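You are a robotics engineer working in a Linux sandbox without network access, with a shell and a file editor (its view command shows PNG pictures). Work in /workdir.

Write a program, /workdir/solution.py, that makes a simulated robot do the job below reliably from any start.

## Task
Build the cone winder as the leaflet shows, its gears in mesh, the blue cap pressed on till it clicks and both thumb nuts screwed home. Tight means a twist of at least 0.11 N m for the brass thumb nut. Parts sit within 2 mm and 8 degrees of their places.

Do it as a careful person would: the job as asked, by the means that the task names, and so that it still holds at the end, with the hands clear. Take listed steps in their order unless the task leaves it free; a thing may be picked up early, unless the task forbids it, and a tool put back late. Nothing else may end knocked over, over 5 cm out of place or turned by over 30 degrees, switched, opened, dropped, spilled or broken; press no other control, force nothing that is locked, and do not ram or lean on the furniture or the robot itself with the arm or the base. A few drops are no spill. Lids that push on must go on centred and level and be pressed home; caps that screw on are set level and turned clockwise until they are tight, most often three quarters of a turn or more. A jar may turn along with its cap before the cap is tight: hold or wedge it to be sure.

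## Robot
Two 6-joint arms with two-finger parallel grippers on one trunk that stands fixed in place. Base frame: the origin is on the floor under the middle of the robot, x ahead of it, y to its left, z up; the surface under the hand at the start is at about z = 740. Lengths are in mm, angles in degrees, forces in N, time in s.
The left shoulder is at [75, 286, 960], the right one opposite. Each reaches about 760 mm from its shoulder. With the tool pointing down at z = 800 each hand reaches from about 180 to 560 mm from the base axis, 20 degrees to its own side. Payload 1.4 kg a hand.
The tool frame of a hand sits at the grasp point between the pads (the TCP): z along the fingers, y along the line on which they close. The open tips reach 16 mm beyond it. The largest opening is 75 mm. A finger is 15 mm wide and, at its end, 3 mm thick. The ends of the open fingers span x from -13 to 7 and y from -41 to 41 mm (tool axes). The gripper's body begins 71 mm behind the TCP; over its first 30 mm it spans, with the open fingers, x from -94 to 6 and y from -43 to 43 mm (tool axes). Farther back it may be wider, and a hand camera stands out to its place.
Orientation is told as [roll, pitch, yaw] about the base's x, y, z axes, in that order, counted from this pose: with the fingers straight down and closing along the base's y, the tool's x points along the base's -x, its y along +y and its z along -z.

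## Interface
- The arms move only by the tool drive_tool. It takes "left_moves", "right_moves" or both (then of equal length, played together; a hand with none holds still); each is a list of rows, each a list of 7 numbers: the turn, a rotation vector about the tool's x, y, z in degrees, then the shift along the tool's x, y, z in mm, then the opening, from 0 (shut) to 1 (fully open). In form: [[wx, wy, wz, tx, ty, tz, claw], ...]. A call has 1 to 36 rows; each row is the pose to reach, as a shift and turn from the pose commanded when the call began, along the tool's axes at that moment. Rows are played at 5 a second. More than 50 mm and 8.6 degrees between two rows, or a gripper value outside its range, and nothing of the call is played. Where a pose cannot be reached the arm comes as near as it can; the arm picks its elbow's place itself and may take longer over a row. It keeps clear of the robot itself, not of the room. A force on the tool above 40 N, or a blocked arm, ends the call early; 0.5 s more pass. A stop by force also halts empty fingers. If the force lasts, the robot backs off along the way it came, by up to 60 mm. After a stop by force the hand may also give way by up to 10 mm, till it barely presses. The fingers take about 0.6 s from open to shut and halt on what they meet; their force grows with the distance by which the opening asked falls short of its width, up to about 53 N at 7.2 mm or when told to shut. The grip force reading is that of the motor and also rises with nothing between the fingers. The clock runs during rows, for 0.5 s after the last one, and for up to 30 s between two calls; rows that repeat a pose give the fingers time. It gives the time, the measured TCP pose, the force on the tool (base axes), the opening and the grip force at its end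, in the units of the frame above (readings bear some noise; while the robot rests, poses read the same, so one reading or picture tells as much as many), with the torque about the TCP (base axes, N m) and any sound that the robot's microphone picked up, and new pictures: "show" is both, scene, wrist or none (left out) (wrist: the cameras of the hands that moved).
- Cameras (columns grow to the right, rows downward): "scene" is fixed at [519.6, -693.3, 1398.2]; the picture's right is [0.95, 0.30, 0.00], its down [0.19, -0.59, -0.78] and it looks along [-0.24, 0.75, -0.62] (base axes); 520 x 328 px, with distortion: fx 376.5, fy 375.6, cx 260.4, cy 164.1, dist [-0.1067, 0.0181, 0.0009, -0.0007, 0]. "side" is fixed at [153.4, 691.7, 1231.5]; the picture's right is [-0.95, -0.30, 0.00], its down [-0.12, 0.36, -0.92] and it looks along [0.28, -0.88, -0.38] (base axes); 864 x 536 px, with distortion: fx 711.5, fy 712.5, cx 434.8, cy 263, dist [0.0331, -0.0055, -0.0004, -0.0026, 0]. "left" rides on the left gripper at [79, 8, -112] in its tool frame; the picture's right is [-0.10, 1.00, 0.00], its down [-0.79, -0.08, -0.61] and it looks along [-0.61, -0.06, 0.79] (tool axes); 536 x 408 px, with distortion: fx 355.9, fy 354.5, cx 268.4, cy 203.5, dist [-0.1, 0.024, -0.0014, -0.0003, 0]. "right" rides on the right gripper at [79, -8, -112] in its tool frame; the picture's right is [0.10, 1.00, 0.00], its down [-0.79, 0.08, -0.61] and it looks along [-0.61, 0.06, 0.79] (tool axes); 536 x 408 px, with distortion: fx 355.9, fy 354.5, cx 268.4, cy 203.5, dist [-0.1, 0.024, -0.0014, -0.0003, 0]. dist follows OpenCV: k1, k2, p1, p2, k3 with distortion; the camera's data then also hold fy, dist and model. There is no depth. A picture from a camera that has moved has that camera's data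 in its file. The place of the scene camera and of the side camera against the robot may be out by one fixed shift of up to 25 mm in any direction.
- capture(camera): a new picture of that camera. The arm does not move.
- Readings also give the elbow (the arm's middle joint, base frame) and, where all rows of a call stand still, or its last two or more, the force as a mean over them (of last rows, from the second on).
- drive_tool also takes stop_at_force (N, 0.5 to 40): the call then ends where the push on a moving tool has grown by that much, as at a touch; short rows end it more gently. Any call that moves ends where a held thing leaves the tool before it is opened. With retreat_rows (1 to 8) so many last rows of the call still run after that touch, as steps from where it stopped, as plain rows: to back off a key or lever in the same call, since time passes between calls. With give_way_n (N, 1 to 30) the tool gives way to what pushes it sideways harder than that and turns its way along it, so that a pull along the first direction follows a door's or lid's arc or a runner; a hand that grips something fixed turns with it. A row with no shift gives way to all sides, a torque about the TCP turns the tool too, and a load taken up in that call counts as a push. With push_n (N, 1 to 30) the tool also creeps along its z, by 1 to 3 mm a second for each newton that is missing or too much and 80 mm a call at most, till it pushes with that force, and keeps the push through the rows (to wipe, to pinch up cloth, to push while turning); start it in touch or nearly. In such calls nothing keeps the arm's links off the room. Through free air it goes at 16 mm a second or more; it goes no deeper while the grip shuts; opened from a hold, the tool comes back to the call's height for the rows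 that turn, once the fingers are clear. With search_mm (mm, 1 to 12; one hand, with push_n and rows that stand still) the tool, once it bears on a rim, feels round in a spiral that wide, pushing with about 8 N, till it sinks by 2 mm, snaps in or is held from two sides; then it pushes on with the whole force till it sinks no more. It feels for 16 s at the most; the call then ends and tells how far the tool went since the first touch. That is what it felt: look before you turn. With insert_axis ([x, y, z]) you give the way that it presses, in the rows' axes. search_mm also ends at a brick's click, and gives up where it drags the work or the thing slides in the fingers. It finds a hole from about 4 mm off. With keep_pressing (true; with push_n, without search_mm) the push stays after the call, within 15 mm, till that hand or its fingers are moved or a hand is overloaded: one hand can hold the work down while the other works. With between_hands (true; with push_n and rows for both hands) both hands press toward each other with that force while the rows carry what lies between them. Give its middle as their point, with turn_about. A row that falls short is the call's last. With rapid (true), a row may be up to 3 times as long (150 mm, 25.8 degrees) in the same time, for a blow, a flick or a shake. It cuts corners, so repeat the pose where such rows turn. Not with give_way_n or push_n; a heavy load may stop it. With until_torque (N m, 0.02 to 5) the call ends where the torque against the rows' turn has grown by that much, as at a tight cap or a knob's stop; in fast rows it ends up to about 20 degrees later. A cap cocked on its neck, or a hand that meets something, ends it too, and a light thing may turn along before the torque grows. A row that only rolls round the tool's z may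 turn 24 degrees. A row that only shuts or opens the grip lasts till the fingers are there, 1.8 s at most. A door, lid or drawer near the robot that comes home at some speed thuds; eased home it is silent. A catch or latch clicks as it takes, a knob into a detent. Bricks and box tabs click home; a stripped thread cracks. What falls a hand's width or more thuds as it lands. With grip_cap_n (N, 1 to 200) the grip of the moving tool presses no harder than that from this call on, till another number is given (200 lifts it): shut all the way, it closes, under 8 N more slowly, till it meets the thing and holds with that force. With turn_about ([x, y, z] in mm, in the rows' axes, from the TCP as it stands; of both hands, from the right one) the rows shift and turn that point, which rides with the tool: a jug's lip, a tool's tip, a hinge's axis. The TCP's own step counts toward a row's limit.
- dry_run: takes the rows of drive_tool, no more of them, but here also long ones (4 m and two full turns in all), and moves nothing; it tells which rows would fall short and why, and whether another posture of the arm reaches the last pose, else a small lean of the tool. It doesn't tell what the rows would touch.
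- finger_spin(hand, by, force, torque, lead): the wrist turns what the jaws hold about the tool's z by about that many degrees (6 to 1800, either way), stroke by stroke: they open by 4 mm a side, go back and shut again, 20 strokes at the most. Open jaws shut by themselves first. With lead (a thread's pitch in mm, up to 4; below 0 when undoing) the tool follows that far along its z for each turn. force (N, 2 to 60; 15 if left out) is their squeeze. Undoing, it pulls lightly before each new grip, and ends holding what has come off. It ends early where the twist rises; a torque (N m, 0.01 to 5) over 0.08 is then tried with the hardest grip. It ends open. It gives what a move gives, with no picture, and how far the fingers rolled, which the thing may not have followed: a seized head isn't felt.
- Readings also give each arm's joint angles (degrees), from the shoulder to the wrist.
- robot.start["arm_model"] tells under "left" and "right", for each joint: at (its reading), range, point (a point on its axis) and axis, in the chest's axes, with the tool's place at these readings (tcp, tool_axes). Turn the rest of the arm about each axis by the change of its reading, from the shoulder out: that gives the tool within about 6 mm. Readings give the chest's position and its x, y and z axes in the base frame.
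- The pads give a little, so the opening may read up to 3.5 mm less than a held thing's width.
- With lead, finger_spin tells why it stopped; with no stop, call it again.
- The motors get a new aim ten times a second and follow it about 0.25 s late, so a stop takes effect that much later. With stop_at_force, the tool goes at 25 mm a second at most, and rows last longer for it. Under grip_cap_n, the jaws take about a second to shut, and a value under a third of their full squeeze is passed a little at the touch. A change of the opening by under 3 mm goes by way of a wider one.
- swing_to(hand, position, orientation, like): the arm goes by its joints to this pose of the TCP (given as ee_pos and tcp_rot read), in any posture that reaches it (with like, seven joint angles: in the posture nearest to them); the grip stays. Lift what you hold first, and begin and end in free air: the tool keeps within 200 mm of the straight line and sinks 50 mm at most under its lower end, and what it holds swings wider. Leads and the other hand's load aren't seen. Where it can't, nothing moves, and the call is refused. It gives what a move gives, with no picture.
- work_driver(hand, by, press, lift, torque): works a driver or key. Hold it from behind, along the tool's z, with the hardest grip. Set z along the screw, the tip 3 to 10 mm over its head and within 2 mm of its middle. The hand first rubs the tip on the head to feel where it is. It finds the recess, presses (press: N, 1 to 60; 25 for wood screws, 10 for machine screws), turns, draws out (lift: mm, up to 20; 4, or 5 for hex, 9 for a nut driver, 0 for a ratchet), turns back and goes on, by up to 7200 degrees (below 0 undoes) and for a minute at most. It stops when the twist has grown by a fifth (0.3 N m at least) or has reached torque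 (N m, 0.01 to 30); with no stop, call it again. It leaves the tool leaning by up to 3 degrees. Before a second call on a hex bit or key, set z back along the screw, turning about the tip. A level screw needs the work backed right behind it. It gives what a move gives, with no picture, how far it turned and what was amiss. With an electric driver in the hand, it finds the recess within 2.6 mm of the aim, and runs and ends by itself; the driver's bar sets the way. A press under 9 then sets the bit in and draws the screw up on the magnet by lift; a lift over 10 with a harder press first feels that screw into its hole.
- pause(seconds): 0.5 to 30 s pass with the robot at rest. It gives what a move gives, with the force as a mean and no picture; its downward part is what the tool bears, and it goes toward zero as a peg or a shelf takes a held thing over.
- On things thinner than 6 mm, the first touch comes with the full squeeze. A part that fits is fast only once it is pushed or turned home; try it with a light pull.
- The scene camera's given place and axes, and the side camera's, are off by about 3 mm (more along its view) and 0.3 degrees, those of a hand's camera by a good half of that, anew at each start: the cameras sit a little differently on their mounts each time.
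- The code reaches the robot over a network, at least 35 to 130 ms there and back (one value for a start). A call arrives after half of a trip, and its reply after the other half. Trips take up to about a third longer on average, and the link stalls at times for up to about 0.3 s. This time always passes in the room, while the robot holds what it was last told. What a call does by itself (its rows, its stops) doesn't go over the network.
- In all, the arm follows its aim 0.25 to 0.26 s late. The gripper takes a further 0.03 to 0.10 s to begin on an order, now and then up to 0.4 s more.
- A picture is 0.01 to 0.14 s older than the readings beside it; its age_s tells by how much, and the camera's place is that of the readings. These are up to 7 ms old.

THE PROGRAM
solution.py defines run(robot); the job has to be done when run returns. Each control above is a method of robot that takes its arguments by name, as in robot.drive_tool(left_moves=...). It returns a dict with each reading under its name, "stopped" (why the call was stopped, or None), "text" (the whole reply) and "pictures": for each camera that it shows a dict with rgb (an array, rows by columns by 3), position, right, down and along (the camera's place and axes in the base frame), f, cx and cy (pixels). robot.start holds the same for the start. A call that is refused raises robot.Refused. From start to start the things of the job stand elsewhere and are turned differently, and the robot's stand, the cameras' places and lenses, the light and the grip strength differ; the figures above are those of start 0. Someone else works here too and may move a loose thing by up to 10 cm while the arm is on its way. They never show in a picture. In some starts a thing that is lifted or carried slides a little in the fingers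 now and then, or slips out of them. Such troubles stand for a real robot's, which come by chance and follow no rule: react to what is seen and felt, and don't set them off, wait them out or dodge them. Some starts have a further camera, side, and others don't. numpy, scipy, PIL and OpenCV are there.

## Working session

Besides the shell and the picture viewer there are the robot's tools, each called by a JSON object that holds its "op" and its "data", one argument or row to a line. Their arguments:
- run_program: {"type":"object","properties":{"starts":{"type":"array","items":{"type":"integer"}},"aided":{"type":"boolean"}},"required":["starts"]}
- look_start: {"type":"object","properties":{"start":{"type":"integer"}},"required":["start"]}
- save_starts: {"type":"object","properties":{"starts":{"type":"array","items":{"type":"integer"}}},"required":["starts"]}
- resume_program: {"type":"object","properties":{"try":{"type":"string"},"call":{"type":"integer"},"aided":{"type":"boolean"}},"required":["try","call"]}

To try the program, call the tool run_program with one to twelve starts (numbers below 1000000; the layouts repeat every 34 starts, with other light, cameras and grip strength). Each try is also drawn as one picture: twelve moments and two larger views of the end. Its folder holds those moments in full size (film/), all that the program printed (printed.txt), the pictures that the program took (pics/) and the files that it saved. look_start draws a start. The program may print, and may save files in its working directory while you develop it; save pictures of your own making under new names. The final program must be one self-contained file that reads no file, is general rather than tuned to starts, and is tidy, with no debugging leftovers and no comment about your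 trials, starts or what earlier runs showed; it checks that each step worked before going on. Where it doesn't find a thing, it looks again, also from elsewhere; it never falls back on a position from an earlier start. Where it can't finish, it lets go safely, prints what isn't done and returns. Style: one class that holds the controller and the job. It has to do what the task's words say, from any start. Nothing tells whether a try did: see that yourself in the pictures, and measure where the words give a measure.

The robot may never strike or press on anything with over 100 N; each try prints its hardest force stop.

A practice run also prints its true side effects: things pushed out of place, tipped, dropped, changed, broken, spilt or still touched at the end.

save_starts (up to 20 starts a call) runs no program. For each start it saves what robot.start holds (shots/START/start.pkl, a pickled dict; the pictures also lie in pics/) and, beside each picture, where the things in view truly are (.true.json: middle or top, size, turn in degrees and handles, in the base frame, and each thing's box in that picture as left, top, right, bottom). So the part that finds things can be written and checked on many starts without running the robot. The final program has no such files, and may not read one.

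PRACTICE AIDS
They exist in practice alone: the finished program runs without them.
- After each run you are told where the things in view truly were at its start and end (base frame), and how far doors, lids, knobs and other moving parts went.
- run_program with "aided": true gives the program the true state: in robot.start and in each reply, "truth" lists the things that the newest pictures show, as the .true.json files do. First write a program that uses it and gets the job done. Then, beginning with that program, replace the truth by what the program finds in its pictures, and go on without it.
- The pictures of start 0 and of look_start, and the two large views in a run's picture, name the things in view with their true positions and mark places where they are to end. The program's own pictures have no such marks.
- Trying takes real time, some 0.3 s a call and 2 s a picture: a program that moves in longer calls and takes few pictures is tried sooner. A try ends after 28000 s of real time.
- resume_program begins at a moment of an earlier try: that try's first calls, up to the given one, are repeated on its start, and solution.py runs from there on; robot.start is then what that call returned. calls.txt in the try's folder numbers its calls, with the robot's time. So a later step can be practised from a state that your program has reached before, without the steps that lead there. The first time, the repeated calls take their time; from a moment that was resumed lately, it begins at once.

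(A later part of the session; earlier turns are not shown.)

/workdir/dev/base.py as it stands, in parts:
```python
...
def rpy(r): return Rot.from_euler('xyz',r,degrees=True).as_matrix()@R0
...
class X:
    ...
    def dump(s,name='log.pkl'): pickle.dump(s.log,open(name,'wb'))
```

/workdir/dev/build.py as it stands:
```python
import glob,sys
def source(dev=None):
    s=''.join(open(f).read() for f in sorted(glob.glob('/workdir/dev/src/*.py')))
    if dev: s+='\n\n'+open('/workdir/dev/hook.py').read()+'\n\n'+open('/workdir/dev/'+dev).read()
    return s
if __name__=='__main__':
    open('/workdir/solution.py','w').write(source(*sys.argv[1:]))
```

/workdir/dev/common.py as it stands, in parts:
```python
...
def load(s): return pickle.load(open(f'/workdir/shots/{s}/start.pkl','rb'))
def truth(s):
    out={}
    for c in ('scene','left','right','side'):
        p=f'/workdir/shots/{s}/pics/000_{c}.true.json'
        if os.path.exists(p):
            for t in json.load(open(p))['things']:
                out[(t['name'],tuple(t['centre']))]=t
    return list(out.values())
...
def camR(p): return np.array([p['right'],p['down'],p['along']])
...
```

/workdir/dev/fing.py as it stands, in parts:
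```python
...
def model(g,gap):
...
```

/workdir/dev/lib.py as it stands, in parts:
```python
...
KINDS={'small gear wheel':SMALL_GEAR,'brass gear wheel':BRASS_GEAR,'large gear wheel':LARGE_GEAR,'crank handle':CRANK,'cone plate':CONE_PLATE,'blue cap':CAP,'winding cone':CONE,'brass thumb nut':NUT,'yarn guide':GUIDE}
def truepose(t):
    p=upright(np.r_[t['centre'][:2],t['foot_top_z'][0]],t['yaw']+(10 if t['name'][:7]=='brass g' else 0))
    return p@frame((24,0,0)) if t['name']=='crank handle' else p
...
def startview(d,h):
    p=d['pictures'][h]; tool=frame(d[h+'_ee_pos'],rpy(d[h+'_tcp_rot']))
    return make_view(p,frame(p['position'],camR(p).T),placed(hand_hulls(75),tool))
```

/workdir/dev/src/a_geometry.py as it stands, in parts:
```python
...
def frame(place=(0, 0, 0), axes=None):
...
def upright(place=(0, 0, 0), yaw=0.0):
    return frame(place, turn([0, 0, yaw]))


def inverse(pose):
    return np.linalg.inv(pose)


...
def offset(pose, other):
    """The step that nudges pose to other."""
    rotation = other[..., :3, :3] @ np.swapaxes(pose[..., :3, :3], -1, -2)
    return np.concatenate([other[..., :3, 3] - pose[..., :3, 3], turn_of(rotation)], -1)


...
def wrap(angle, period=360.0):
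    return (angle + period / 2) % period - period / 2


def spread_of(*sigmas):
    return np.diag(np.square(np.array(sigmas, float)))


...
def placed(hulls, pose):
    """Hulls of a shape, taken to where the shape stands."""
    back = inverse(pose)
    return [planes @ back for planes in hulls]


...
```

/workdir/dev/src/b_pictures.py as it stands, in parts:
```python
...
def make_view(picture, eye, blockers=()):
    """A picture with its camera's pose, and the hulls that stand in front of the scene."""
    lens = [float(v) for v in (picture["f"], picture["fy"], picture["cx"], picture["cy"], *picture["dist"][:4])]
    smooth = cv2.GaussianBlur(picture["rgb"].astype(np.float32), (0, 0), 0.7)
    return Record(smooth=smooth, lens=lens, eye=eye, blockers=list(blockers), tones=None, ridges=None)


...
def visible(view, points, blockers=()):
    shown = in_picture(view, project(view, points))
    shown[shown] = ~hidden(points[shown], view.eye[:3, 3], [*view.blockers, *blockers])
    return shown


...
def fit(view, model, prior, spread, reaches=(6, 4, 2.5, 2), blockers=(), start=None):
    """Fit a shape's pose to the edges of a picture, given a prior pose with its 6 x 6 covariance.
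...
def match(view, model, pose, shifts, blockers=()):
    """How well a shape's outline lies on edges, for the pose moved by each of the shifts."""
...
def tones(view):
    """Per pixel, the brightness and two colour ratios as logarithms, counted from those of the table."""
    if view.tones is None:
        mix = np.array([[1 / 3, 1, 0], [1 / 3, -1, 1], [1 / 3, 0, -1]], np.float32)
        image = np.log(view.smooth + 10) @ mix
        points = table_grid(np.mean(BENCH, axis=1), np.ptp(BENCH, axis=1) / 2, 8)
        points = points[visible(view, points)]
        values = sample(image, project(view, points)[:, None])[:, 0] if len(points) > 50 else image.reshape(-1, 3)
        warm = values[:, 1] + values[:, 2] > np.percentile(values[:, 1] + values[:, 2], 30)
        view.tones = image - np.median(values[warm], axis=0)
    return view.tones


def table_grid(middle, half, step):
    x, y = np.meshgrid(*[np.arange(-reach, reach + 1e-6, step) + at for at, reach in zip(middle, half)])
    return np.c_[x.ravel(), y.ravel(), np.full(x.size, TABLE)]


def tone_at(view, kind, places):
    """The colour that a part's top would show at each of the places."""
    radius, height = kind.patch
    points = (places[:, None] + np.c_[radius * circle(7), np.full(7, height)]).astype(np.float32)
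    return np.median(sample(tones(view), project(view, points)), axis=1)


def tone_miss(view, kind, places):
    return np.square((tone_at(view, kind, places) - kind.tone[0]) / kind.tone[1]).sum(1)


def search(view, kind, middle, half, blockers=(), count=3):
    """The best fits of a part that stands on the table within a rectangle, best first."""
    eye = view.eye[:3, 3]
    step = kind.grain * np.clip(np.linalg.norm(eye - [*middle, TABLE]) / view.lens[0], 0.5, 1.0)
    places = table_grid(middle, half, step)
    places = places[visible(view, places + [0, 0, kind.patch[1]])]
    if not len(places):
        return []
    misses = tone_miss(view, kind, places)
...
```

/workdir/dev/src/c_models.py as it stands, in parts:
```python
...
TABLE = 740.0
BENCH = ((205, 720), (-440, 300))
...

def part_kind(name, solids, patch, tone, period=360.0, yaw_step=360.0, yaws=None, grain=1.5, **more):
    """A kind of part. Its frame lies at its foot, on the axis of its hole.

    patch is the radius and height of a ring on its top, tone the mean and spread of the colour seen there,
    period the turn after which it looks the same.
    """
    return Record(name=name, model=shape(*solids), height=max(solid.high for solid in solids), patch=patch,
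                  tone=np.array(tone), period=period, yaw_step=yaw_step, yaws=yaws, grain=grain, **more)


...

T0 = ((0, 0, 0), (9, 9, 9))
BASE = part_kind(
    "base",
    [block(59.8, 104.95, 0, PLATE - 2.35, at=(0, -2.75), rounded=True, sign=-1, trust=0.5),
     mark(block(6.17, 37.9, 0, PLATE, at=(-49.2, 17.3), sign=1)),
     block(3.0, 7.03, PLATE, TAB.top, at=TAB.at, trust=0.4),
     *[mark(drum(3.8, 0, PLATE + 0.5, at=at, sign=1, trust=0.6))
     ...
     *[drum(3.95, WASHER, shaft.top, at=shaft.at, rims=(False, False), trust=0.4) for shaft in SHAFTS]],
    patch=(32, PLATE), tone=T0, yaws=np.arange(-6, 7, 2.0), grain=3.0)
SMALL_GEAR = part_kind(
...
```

View /workdir/view/a.png

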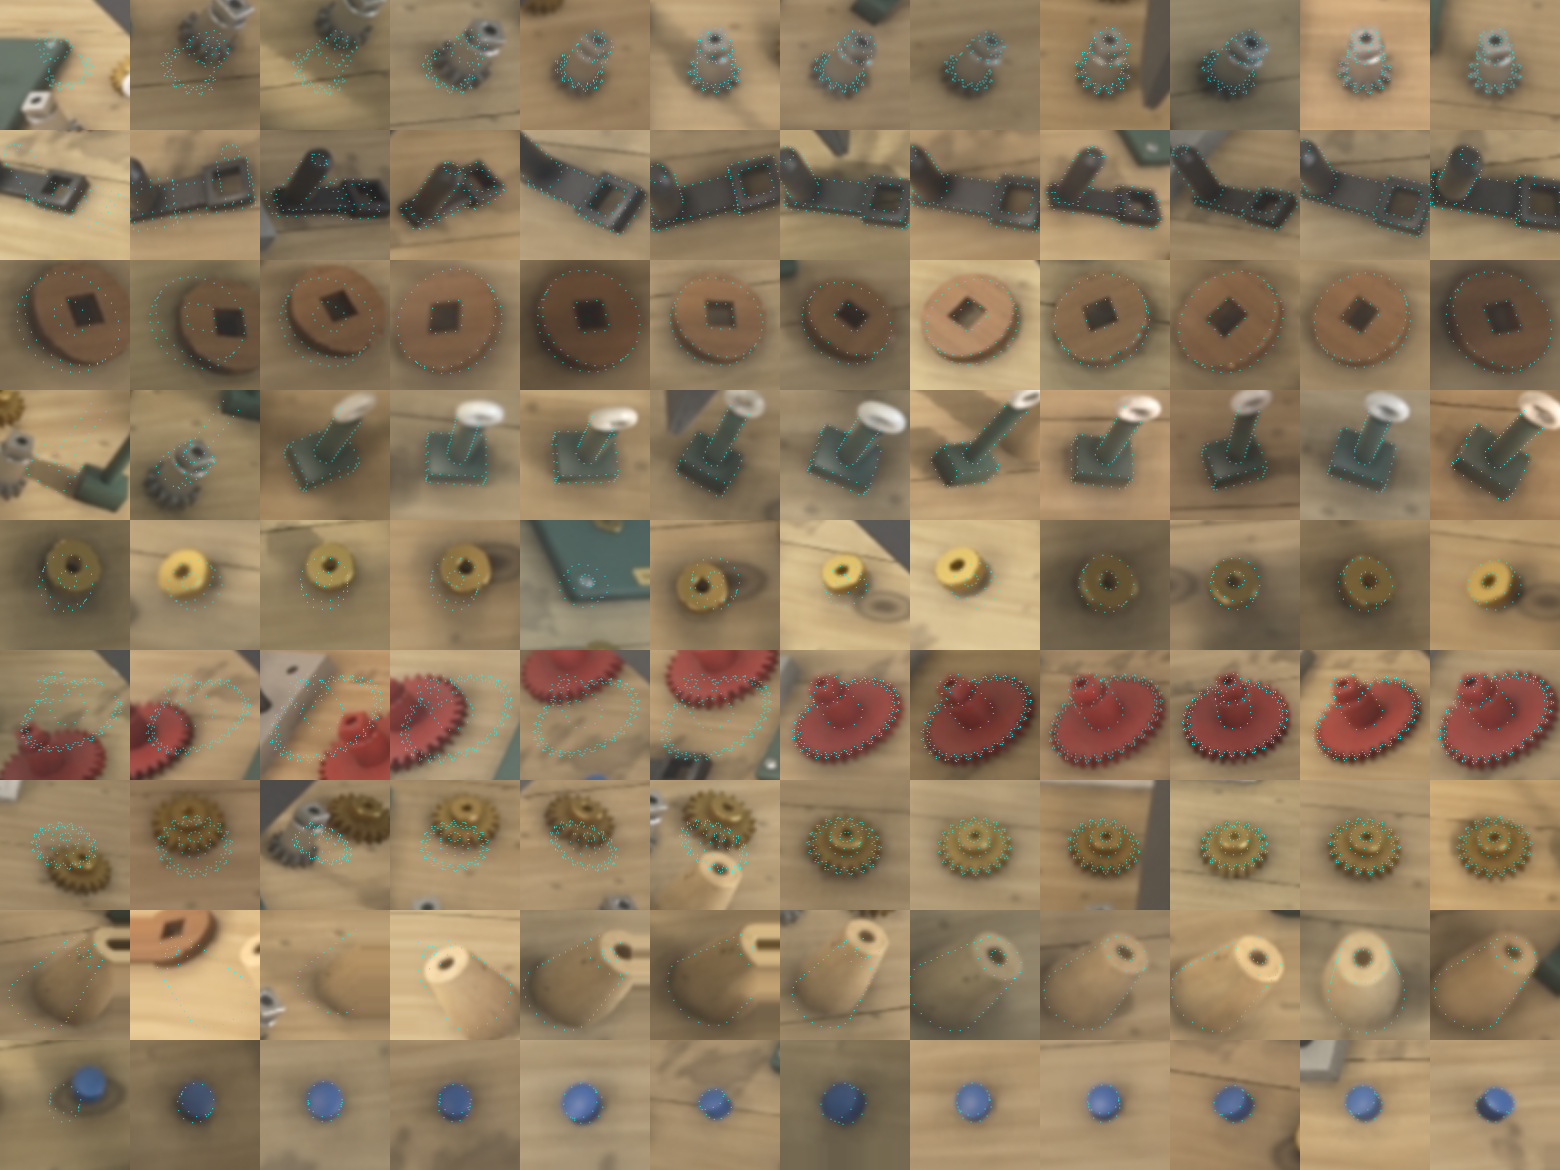

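```bash
cd /workdir/dev; python - <<'E'
s=open('src/b_pictures.py').read()
a=s.index('def search(')
s=s[:a]+'''def candidates(view, kind, middle, half, stances, count):
    """Poses within a rectangle of the table at which colour and outline suggest a part, with their colour misses."""
    step = kind.grain * np.clip(np.linalg.norm(view.eye[:3, 3] - [*middle, TABLE]) / view.lens[0], 0.5, 1.0)
    places = table_grid(middle, half, step)
    places = places[visible(view, places + [0, 0, kind.patch[1]])]
    if not len(places):
        return []
    misses = tone_miss(view, kind, places)
    likely = np.argsort(misses)[:min(int((misses < 25).sum()), 150000 // len(stances))]
    places, misses = places[likely], misses[likely]
    scores = np.zeros((len(places), len(stances)))
    cells = np.unique(places[:, :2] // 70, axis=0, return_inverse=True)[1].ravel()
    for cell in np.unique(cells):
        inside = cells == cell
        centre = places[inside].mean(0)
        for column, stance in enumerate(stances):
            scores[inside, column] = match(view, kind.model, frame(centre) @ stance, places[inside] - centre)
    best = scores.max(1, initial=-1) - 0.005 * misses
    found = []
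    while len(found) < count and best.max(initial=0) > 0:
        index = np.argmax(best)
        found.append((frame(places[index]) @ stances[np.argmax(scores[index])], misses[index]))
        best[np.linalg.norm(places - places[index], axis=1) < 12] = -1
    return found


def search_part(view, kind, middle, half, blockers=(), count=3):
    """Fits of a part that stands on the table within a rectangle, the best first."""
    stances = [upright(yaw=yaw) for yaw in np.arange(0, kind.period, kind.yaw_step)]
    found = []
    for pose, miss in candidates(view, kind, middle, half, stances, count):
        slack = np.linalg.norm(view.eye[:3, 3] - pose[:3, 3]) / 300
        result = fit(view, kind.model, pose, spread_of(6, 6, 3 * slack, slack, slack, 8), (4, 3, 2, 2), blockers)
        result.score = result.support * min(1, 0.3 + result.share) - 0.008 * miss
        found.append(result)
    return sorted(found, key=lambda result: -result.score)


def search_base(view):
    """The best fit of the base anywhere on the table, for a camera that may be several degrees off."""
    stances = [upright((0, 0, lift), yaw) for yaw in (-6, -3, 0, 3, 6) for lift in (-24, -12, 0, 12, 24)]
    fits = [fit(view, BASE.model, pose, spread_of(20, 20, 20, 4, 4, 4), (12, 8, 6, 4, 3, 2))
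            for pose, _ in candidates(view, BASE, *middle_and_half(BENCH), stances, 6)]
    return max(fits, key=lambda result: result.support * result.count, default=None)


def middle_and_half(bounds):
    return np.mean(bounds, axis=1), np.ptp(bounds, axis=1) / 2


'''
s=s.replace("table_grid(np.mean(BENCH, axis=1), np.ptp(BENCH, axis=1) / 2, 8)","table_grid(*middle_and_half(BENCH), 8)")
open('src/b_pictures.py','w').write(s)
s=open('src/c_models.py').read()
s=s.replace(" yaws=None,","").replace(" yaws=yaws,","").replace("T0 = ((0, 0, 0), (9, 9, 9))\n","").replace(" yaws=np.arange(-6, 7, 2.0),","")
for t in ["((-0.5, -0.33, -0.19), (0.3, 0.07, 0.06))","((-0.18, -0.11, -0.21), (0.3, 0.04, 0.06))","((-0.33, 0.06, 0.28), (0.35, 0.04, 0.09))","((-0.4, 0.58, -0.22), (0.3, 0.12, 0.07))","((-0.65, -0.14, -0.26), (0.25, 0.04, 0.06))","((-0.4, 0.13, 0.02), (0.3, 0.035, 0.04))","((-0.23, -0.46, -0.73), (0.3, 0.12, 0.15))","((0.08, 0.03, 0.05), (0.3, 0.035, 0.04))","((-0.15, 0.05, 0.3), (0.35, 0.04, 0.09))","((-0.6, -0.29, -0.21), (0.3, 0.06, 0.06))"]:
    s=s.replace("tone=T0","tone="+t,1)
open('src/c_models.py','w').write(s)
E
cat > detect.py <<'E'
from lib import *
import collections,time,sys
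S=collections.defaultdict(list); t0=time.time(); ims=[]; B={}
for s in range(int(sys.argv[1]),34,2):
    d=load(s); T=truth(s)
    for h in ('left','right'):
        v=startview(d,h); f=search_base(v)
        if f is None: continue
        print(s,h,'base %.2f %3.0f %.2f'%(f.support,f.count,f.share),offset(np.eye(4),f.pose),tone_at(v,BASE,np.r_[f.pose[:2,3],740][None])[0],flush=True)
        if f.support<.45 or f.count<40: continue
        # correct the camera by turning it about a point of the wrist
        R=f.pose[:3,:3].T; piv=v.eye[:3,3]+[120,0,60]; M=frame(piv)@frame((0,0,0),R)@frame(-piv); b=M@f.pose; M=frame((0,0,740-b[2,3]))@M; b=M@f.pose
        v=make_view(d['pictures'][h],M@v.eye,placed(v.blockers,M)); bl=placed(BASE.model.hulls,b); off=[]
        for n,k in KINDS.items():
            for r in search_part(v,k,*middle_and_half(BENCH),bl):
                e=min((offset(truepose(t),r.pose) for t in T if t['name']==n),key=lambda e:np.hypot(*e[:2]))
                S[n].append(np.r_[np.hypot(*e[:2])<25,r.score,r.support,r.share,wrap(e[5],k.period) if k.yaw_step<360 else 0,e[:3],s,tone_at(v,k,r.pose[None,:3,3])[0]])
                if np.hypot(*e[:2])<25 and r.score>.4: off.append(e[:2])
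        if off: B.setdefault(s,[]).append((f.count,b[:2,3]-np.median(off,axis=0)))
pickle.dump((dict(S),B),open(f'det{sys.argv[1]}.pkl','wb')); print(time.time()-t0)
E
export OMP_NUM_THREADS=1 OPENBLAS_NUM_THREADS=1; python -c "import lib"; (python detect.py 0 > d0.txt 2>&1 &  sleep 2; python detect.py 1 > d1.txt 2>&1; wait); cat d0.txt d1.txt
```

```text
0 left base 0.86  94 0.65 [472.97 -27.17 741.27   0.49  -0.95   1.01] [-0.32 -0.31 -0.19]
0 right base 0.28  13 0.28 [ 662.82 -263.61  760.36   -3.09   -0.12    2.5 ] [ 0.54 -0.11 -0.22]
2 left base 0.17  17 0.66 [519.53 292.15 724.22  -0.98  -1.37   0.33] [-0.48 -0.25 -0.19]
2 right base 0.76  62 0.63 [ 554.82 -132.63  726.03    1.43    3.07   -2.81] [-0.54 -0.29 -0.19]
4 left base 0.77  39 0.39 [591.98  -9.24 734.26   0.73   0.01   3.24] [-0.38 -0.18 -0.17]
4 right base 0.34  27 0.54 [540.75  20.34 747.67  -2.12  -0.06  -0.64] [-0.5  -0.3  -0.21]
6 left base 0.32  15 0.41 [666.03   5.05 731.4    3.     1.54  -8.08] [-0.34 -0.17 -0.29]
6 right base 0.76  99 0.81 [462.16 -14.11 748.02   1.8    0.95   0.03] [-0.46 -0.29 -0.21]
8 left base 0.87  93 0.67 [468.48 -42.89 746.92  -2.4   -0.09   0.95] [-0.51 -0.3  -0.2 ]
8 right base 0.80  97 0.76 [480.08 -18.67 752.46   0.67  -2.77  -0.9 ] [-0.44 -0.28 -0.21]
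10 left base 0.31  11 0.29 [552.16  -2.66 758.36   1.07  -0.25   0.66] [-0.54 -0.33 -0.18]
10 right base 0.73  44 0.50 [588.52 -17.45 751.25   4.15  -3.04  -3.42] [-0.56 -0.23 -0.21]
12 left base 0.83  33 0.35 [528.25 -15.91 731.36   1.26  -0.3    1.87] [0. 0. 0.]
12 right base 0.23  18 0.57 [ 470.97 -117.03  726.44    1.44    2.94    4.9 ] [-0.5  -0.28 -0.2 ]
14 left base 0.81  89 0.67 [468.34 -40.03 750.5   -0.26  -1.56  -1.47] [-0.47 -0.33 -0.19]
14 right base 0.72  82 0.72 [451.15 -10.78 746.28   1.92   1.25   2.15] [-0.33 -0.31 -0.2 ]
16 left base 0.88  53 0.43 [465.67 -80.57 741.47  -0.38   0.24   0.33] [-0.29 -0.23 -0.16]
16 right base 0.81 111 0.85 [459.98 -80.07 735.44  -0.01   1.95  -1.18] [-0.44 -0.3  -0.23]
18 left base 0.86  78 0.62 [463.93 -33.85 734.95   0.06   0.37  -1.78] [-0.5  -0.29 -0.21]
18 right base 0.41  21 0.45 [482.15 -61.51 730.59  -1.37   0.17  -4.13] [-0.33 -0.27 -0.19]
20 left base 0.87 103 0.68 [471.31 -34.79 747.8   -1.77  -0.74   2.05] [-0.42 -0.31 -0.21]
20 right base 0.85 113 0.83 [463.2  -42.99 729.31  -1.43   2.26  -1.5 ] [-0.42 -0.3  -0.21]
22 left base 0.81 114 0.89 [447.66 -10.2  725.82   1.01   3.95   0.31] [-0.48 -0.31 -0.2 ]
22 right base 0.35  42 0.77 [472.25 -53.76 751.55  -0.99  -2.14   4.4 ] [-0.44 -0.31 -0.21]
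24 left base 0.77  32 0.37 [543.38 -28.22 725.59   2.38   0.04  -2.22] [0. 0. 0.]
24 right base 0.80  33 0.33 [576.5  -55.56 741.93  -1.77  -2.8    0.58] [-0.37 -0.28 -0.19]
26 left base 0.84  81 0.64 [461.2  -85.3  742.76  -1.22   0.7    1.08] [-0.48 -0.31 -0.2 ]
26 right base 0.42  48 0.71 [478.02 -65.83 746.38  -0.82  -2.01  -0.04] [-0.36 -0.27 -0.22]
28 left base 0.77  77 0.58 [471.57 -30.94 743.37  -0.25  -0.34   0.38] [-0.38 -0.36 -0.19]
28 right base 0.78 101 0.82 [460.73 -32.43 729.75  -0.7    1.96  -0.11] [-0.34 -0.35 -0.19]
30 left base 0.79  50 0.46 [473.41 -94.51 729.46  -0.53   3.74  -3.07] [-0.44 -0.24 -0.17]
30 right base 0.32  14 0.30 [ 709.18 -307.21  750.29   -0.15    0.16   -0.14] [ 0.28 -0.12 -0.22]
32 left base 0.87  94 0.68 [459.98 -53.05 751.85  -0.63  -1.26  -5.06] [-0.47 -0.32 -0.2 ]
32 right base 0.37  40 0.73 [472.59 -50.56 751.35   0.62  -0.79  -1.95] [-0.42 -0.27 -0.22]
289.6989686489105
1 left base 0.75 100 0.81 [468.09 -25.11 743.34  -1.58   0.54   3.57] [-0.4  -0.34 -0.19]
1 right base 0.78  88 0.77 [466.79 -39.68 726.75  -1.5    0.63  -0.79] [-0.58 -0.16 -0.25]
3 left base 0.78  84 0.66 [464.44 -38.1  746.79  -2.     0.25   1.81] [-0.45 -0.3  -0.19]
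3 right base 0.84  91 0.69 [483.72 -23.71 755.93   1.87  -2.05  -2.58] [-0.36 -0.28 -0.18]
5 left base 0.26  12 0.32 [646.98  -2.25 733.11   3.14  -0.76  -8.66] [-0.13 -0.13 -0.21]
5 right base 0.67  79 0.78 [456.17 -37.   740.56  -0.46   3.25  -1.27] [-0.5  -0.29 -0.22]
7 left base 0.88  94 0.62 [473.16 -45.46 755.56  -1.65  -1.81   0.66] [-0.46 -0.32 -0.19]
7 right base 0.31  18 0.48 [438.85 -90.44 734.51   0.42   1.66   5.69] [-0.08 -0.06 -0.04]
9 left base 0.83  87 0.62 [478.68 -55.23 758.82  -3.38  -2.87   0.91] [-0.27 -0.33 -0.18]
9 right base 0.29  10 0.31 [637.05 -12.28 757.15  -0.93   0.71   6.86] [ 0.27 -0.14 -0.25]
11 left base 0.88  67 0.53 [450.54 -64.86 717.48   1.47   4.98   0.97] [-0.5  -0.31 -0.19]
11 right base 0.83  95 0.73 [471.39 -83.06 738.78  -0.16   0.14  -1.18] [-0.42 -0.3  -0.22]
13 left base 0.87  80 0.61 [466.72 -35.57 743.65  -0.66  -0.11  -0.22] [-0.48 -0.29 -0.21]
13 right base 0.79 110 0.90 [445.72 -26.23 730.15  -0.34   3.35   1.03] [-0.45 -0.31 -0.2 ]
15 left base 0.79  92 0.76 [519.99 -22.54 746.29  -1.15  -0.37   3.15] [-0.47 -0.31 -0.19]
15 right base 0.32  26 0.62 [526.91 -55.93 756.76   0.14  -1.82  -2.55] [-0.46 -0.31 -0.19]
17 left base 0.25  15 0.43 [472.86  52.32 751.68  -2.35   1.39  -1.22] [-0.46 -0.27 -0.19]
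17 right base 0.81 104 0.82 [463.52 -25.61 737.92   0.64   0.54  -0.07] [-0.54 -0.31 -0.21]
19 left base 0.77  56 0.51 [ 507.17 -101.22  749.53   -3.01    0.07   -0.67] [-0.3  -0.32 -0.19]
19 right base 0.36  39 0.68 [490.6  -48.53 746.76   3.86   0.32   4.27] [-0.41 -0.16 -0.2 ]
21 left base 0.80 104 0.80 [468.63 -26.73 745.07  -0.66  -0.26   2.45] [-0.41 -0.32 -0.18]
21 right base 0.75 111 0.92 [445.72  -4.97 742.35   0.39  -1.09   7.28] [-0.31 -0.29 -0.19]
23 left base 0.27  11 0.30 [533.4   -9.82 760.43   0.92  -1.8    0.71] [-0.55 -0.32 -0.19]
23 right base 0.79  77 0.72 [529.83 -90.72 739.24   0.24  -0.07  -4.9 ] [-0.51 -0.28 -0.21]
25 left base 0.80  27 0.28 [561.07 -29.52 736.37   1.24  -0.84  -0.46] [0. 0. 0.]
25 right base 0.79  42 0.42 [586.9  -67.73 717.96  -2.92  -0.43  -2.61] [-0.53 -0.25 -0.2 ]
27 left base 0.86  90 0.66 [465.85 -54.65 754.    -2.41  -1.49  -1.87] [-0.53 -0.29 -0.18]
27 right base 0.80 118 0.91 [444.75 -17.81 737.59   1.1    3.7    1.4 ] [-0.44 -0.28 -0.18]
29 left base 0.34  30 0.54 [524.56 -38.1  760.97  -0.06  -1.95   4.76] [-0.4  -0.32 -0.2 ]
29 right base 0.35  35 0.65 [506.86 -32.18 752.38   1.7    0.39   3.79] [-0.37 -0.18 -0.2 ]
31 left base 0.85 104 0.75 [439.51 -16.73 724.9    1.25   4.89  -1.55] [-0.46 -0.33 -0.18]
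31 right base 0.46  50 0.67 [459.93   8.13 755.78   2.99   0.21   1.69] [-0.35 -0.29 -0.18]
33 left base 0.86  82 0.62 [465.68 -65.32 757.98  -2.9   -2.63  -2.62] [-0.44 -0.29 -0.2 ]
33 right base 0.73 103 0.86 [466.84  -6.4  759.24   3.51  -1.38  -0.09] [-0.34 -0.28 -0.19]
337.8026080131531
```

```bash
cd /workdir/dev; python - <<'E'
from lib import *
A=[pickle.load(open(f'det{i}.pkl','rb')) for i in (0,1)]
for n in KINDS:
    a=np.array(A[0][0][n]+A[1][0][n]); g=a[a[:,0]==1]; b=a[a[:,0]==0]
    full=g[(g[:,3]>.95)&(g[:,1]>.3)]
    print(n,'\n  true n',len(full),'score pct',np.percentile(full[:,1],[0,10,50,90]),'yaw err',np.percentile(np.abs(full[:,4]),[50,90,100]),'dz',full[:,7].mean().round(1),'tone',full[:,9:].mean(0),full[:,9:].std(0))
    o=np.argsort(-b[:,1])[:4]
    for r in b[o]: print('    false',r[1:4],r[5:7],int(r[8]),r[9:])
B={**A[0][1],**A[1][1]}
B={s:max(v,key=lambda e:e[0])[1] for s,v in sorted(B.items())}
print({s:b.round().tolist() for s,b in B.items()}); pickle.dump(B,open('bases.pkl','wb'))
E
```

```text
small gear wheel 
  true n 31 score pct [0.38 0.48 0.54 0.62] yaw err [ 0.48  2.65 28.67] dz 0.0 tone [-0.16 -0.11 -0.21] [0.1  0.02 0.04]
    false [0.45 0.47 1.  ] [254.78  42.14] 11 [-0.35 -0.07 -0.1 ]
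    false [0.43 0.44 1.  ] [266.08  10.33] 27 [-0.33 -0.03 -0.12]
    false [0.41 0.43 0.76] [266.9  146.35] 22 [-0.36 -0.07 -0.07]
    false [0.4  0.46 0.57] [163.41 123.78] 18 [-0.2  -0.11 -0.2 ]
brass gear wheel 
  true n 26 score pct [0.31 0.46 0.56 0.63] yaw err [0.28 0.97 4.66] dz 1.0 tone [-0.41  0.06  0.26] [0.11 0.01 0.04]
    false [0.36 0.36 1.  ] [-14.71 -25.78] 10 [-0.53  0.09  0.25]
    false [0.3  0.33 0.84] [10.36 27.19] 31 [-0.48  0.05  0.09]
    false [0.25 0.27 1.  ] [-18.65 -17.53] 32 [-0.4   0.04  0.12]
    false [0.25 0.34 1.  ] [181.08  86.34] 16 [-0.04  0.05 -0.02]
large gear wheel 
  true n 10 score pct [0.3  0.5  0.58 0.65] yaw err [77.68 83.94 84.05] dz 0.4 tone [-0.42  0.59 -0.23] [0.08 0.03 0.01]
    false [0.21 0.22 0.93] [ 23.14 -21.47] 5 [-0.46  0.55 -0.21]
    false [0.21 0.22 1.  ] [  8.56 -29.78] 31 [-0.31  0.53 -0.2 ]
    false [0.21 0.22 1.  ] [  6.52 -28.58] 14 [-0.32  0.41 -0.21]
    false [0.21 0.21 1.  ] [ 19.62 -23.13] 20 [-0.41  0.53 -0.23]
crank handle 
  true n 20 score pct [0.53 0.58 0.62 0.69] yaw err [0.23 0.69 1.02] dz 2.2 tone [-0.62 -0.14 -0.26] [0.07 0.01 0.02]
    false [0.54 0.59 0.64] [337.62 133.67] 3 [-0.29 -0.17 -0.3 ]
    false [0.5  0.53 1.  ] [ 323.2  -234.27] 21 [-0.47 -0.22 -0.24]
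    false [0.49 0.64 0.51] [327.6 123. ] 3 [-0.3  -0.17 -0.3 ]
    false [0.46 0.78 0.31] [ 228.57 -145.88] 5 [-0.7  -0.15 -0.28]
cone plate 
  true n 35 score pct [0.36 0.49 0.57 0.64] yaw err [0.88 2.43 6.66] dz 2.8 tone [-0.41  0.13  0.02] [0.12 0.01 0.02]
    false [0.43 0.58 0.6 ] [ 266.72 -122.62] 22 [-0.48  0.05  0.19]
    false [0.37 0.48 0.65] [ 234.82 -128.84] 20 [-0.22  0.05  0.13]
    false [0.37 0.58 0.52] [ 174.08 -173.7 ] 19 [-0.34  0.06  0.23]
    false [0.37 0.45 0.96] [ 223.37 -119.57] 31 [-0.56  0.05  0.2 ]
blue cap 
  true n 21 score pct [0.62 0.71 0.84 0.88] yaw err [0. 0. 0.] dz 0.7 tone [-0.19 -0.45 -0.72] [0.11 0.03 0.03]
    false [0.49 0.63 0.74] [222.83 132.16] 8 [-0.62 -0.15 -0.27]
    false [0.48 0.61 1.  ] [ 141.98 -320.94] 8 [-0.16 -0.15 -0.25]
    false [0.47 0.61 1.  ] [  88.71 -356.4 ] 21 [-0.28 -0.15 -0.24]
    false [0.46 0.59 1.  ] [ 207.14 -319.97] 28 [-0.11 -0.15 -0.26]
winding cone 
  true n 20 score pct [0.31 0.38 0.47 0.55] yaw err [0. 0. 0.] dz 1.1 tone [0.07 0.02 0.05] [0.18 0.04 0.02]
    false [0.54 0.55 0.71] [301.35 136.7 ] 23 [ 0.06 -0.    0.01]
    false [0.51 0.55 0.77] [-39.33 125.8 ] 11 [-0.01 -0.09  0.01]
    false [0.47 0.55 0.66] [-78.94 274.22] 16 [-0.5  -0.01  0.13]
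    false [0.46 0.54 0.9 ] [-80.73 235.96] 8 [-0.66  0.07  0.11]
brass thumb nut 
  true n 63 score pct [0.33 0.5  0.61 0.7 ] yaw err [0. 0. 0.] dz -0.6 tone [-0.14  0.05  0.31] [0.24 0.02 0.06]
    false [0.54 0.6  0.62] [ 190.54 -317.59] 20 [0.14 0.05 0.26]
    false [0.52 0.52 1.  ] [ 175.61 -284.72] 10 [-0.29  0.06  0.23]
    false [0.51 0.52 1.  ] [ 265.59 -191.69] 28 [-0.23  0.07  0.25]
    false [0.49 0.54 0.62] [ 216.5  -260.42] 22 [-0.31  0.04  0.2 ]
yarn guide 
  true n 26 score pct [0.33 0.41 0.66 0.75] yaw err [ 0.81  9.51 88.56] dz -0.5 tone [-0.62 -0.28 -0.2 ] [0.11 0.06 0.03]
    false [0.56 0.6  0.65] [360.    12.78] 31 [-0.59 -0.23 -0.22]
    false [0.5 0.5 0.8] [422.02 -56.09] 5 [-0.66 -0.25 -0.22]
    false [0.46 0.59 0.59] [291.13 430.89] 3 [-0.31 -0.17 -0.29]
    false [0.45 0.91 0.26] [339.5  428.22] 2 [-0.55 -0.15 -0.28]
{0: [466.0, -27.0], 1: [466.0, -28.0], 2: [567.0, -127.0], 3: [466.0, -26.0], 5: [467.0, -29.0], 6: [466.0, -26.0], 7: [466.0, -27.0], 8: [466.0, -27.0], 9: [466.0, -28.0], 10: [568.0, -28.0], 11: [466.0, -77.0], 13: [467.0, -26.0], 14: [466.0, -27.0], 15: [517.0, -28.0], 16: [466.0, -76.0], 17: [466.0, -27.0], 18: [467.0, -28.0], 19: [517.0, -78.0], 20: [467.0, -27.0], 21: [466.0, -25.0], 22: [467.0, -27.0], 23: [517.0, -77.0], 25: [568.0, -24.0], 26: [467.0, -78.0], 27: [466.0, -27.0], 28: [466.0, -27.0], 30: [516.0, -80.0], 31: [467.0, -28.0], 32: [467.0, -27.0], 33: [466.0, -26.0]}
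```

```bash
cd /workdir/dev; python - <<'E'
from lib import *
for run in ('004',):
  L=pickle.load(open(f'../runs/{run}_start0/log.pkl','rb')); d=load(0)
  for h in ('left','right'):
    M=[inverse(frame(r[h+'_ee_pos'],rpy(r[h+'_tcp_rot'])))@frame(r['pictures'][h]['position'],camR(r['pictures'][h]).T) for r in [d]+[r for t,c,r in L if h in r['pictures'] and h+'_ee_pos' in r]]
    O=np.array([offset(M[0],m) for m in M]); print(h,O[1:].mean(0),O[1:].std(0))
print({k:v for k,v in d['pictures']['left'].items() if k!='rgb'})
# friction log
for n,(t,c,r) in enumerate(L[:0]): print(t)
import collections; print(collections.Counter(t for t,c,r in L))
print([r['text'] for t,c,r in L][3])
E
```

```text
left [-0.01 -0.05  0.1   0.02 -0.06 -0.01] [0.28 0.22 0.12 0.04 0.02 0.02]
right [ 0.33  0.58 -0.2  -0.    0.07  0.02] [0.2  0.35 0.3  0.04 0.04 0.02]
{'position': array([ 185.7,   77.6, 1130.5]), 'right': array([0.1 , 0.99, 0.  ]), 'down': array([ 0.78, -0.08,  0.62]), 'along': array([ 0.62, -0.06, -0.79]), 'f': 355.9, 'cx': 268.4, 'cy': 203.5, 'fy': 354.5, 'dist': array([-0.1 ,  0.02, -0.  , -0.  ,  0.  ]), 'model': 'radial', 'age_s': 0.044}
Counter({'view': 29, 'f0': 28, 'f1': 28, 'f2': 28, 'r0': 20, 'r1': 20, 'r2': 20, 'go': 5, 'hold': 3})
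time: 5.6
left_ee_pos: [280.0, 330.9, 1001.9]
left_tcp_rot: [0.6, -0.3, 0.0]
left_force: [0.3, 0.0, 1.0]
left_moment: [0.01, -0.01, -0.02]
left_finger_gap: 74.7
left_grip_force: 0.1
left_joint angles: [-6.3, -1.6, 0.0, 101.2, 80.1, 90.5, -6.3]
left_elbow: [72.9, 300.5, 1225.8]
right_ee_pos: [401.9, -199.3, 884.4]
right_tcp_rot: [-0.1, -20.6, 19.9]
right_force: [-0.6, 0.5, 1.2]
right_moment: [0.0, 0.02, -0.03]
right_finger_gap: 74.9
right_grip_force: 0.1
right_joint angles: [16.3, 12.8, 0.0, 112.5, 34.2, 88.9, -3.4]
right_elbow: [135.5, -278.1, 1216.3]
right joints allow a turn about the tool's z of: [120.0, -120.0]
chest position: [0.1, -0.1, 960.0]
chest axes: [[1.0, 0.0, 0.0], [0.0, 1.0, 0.0], [0.0, 0.0, 1.0]]
```

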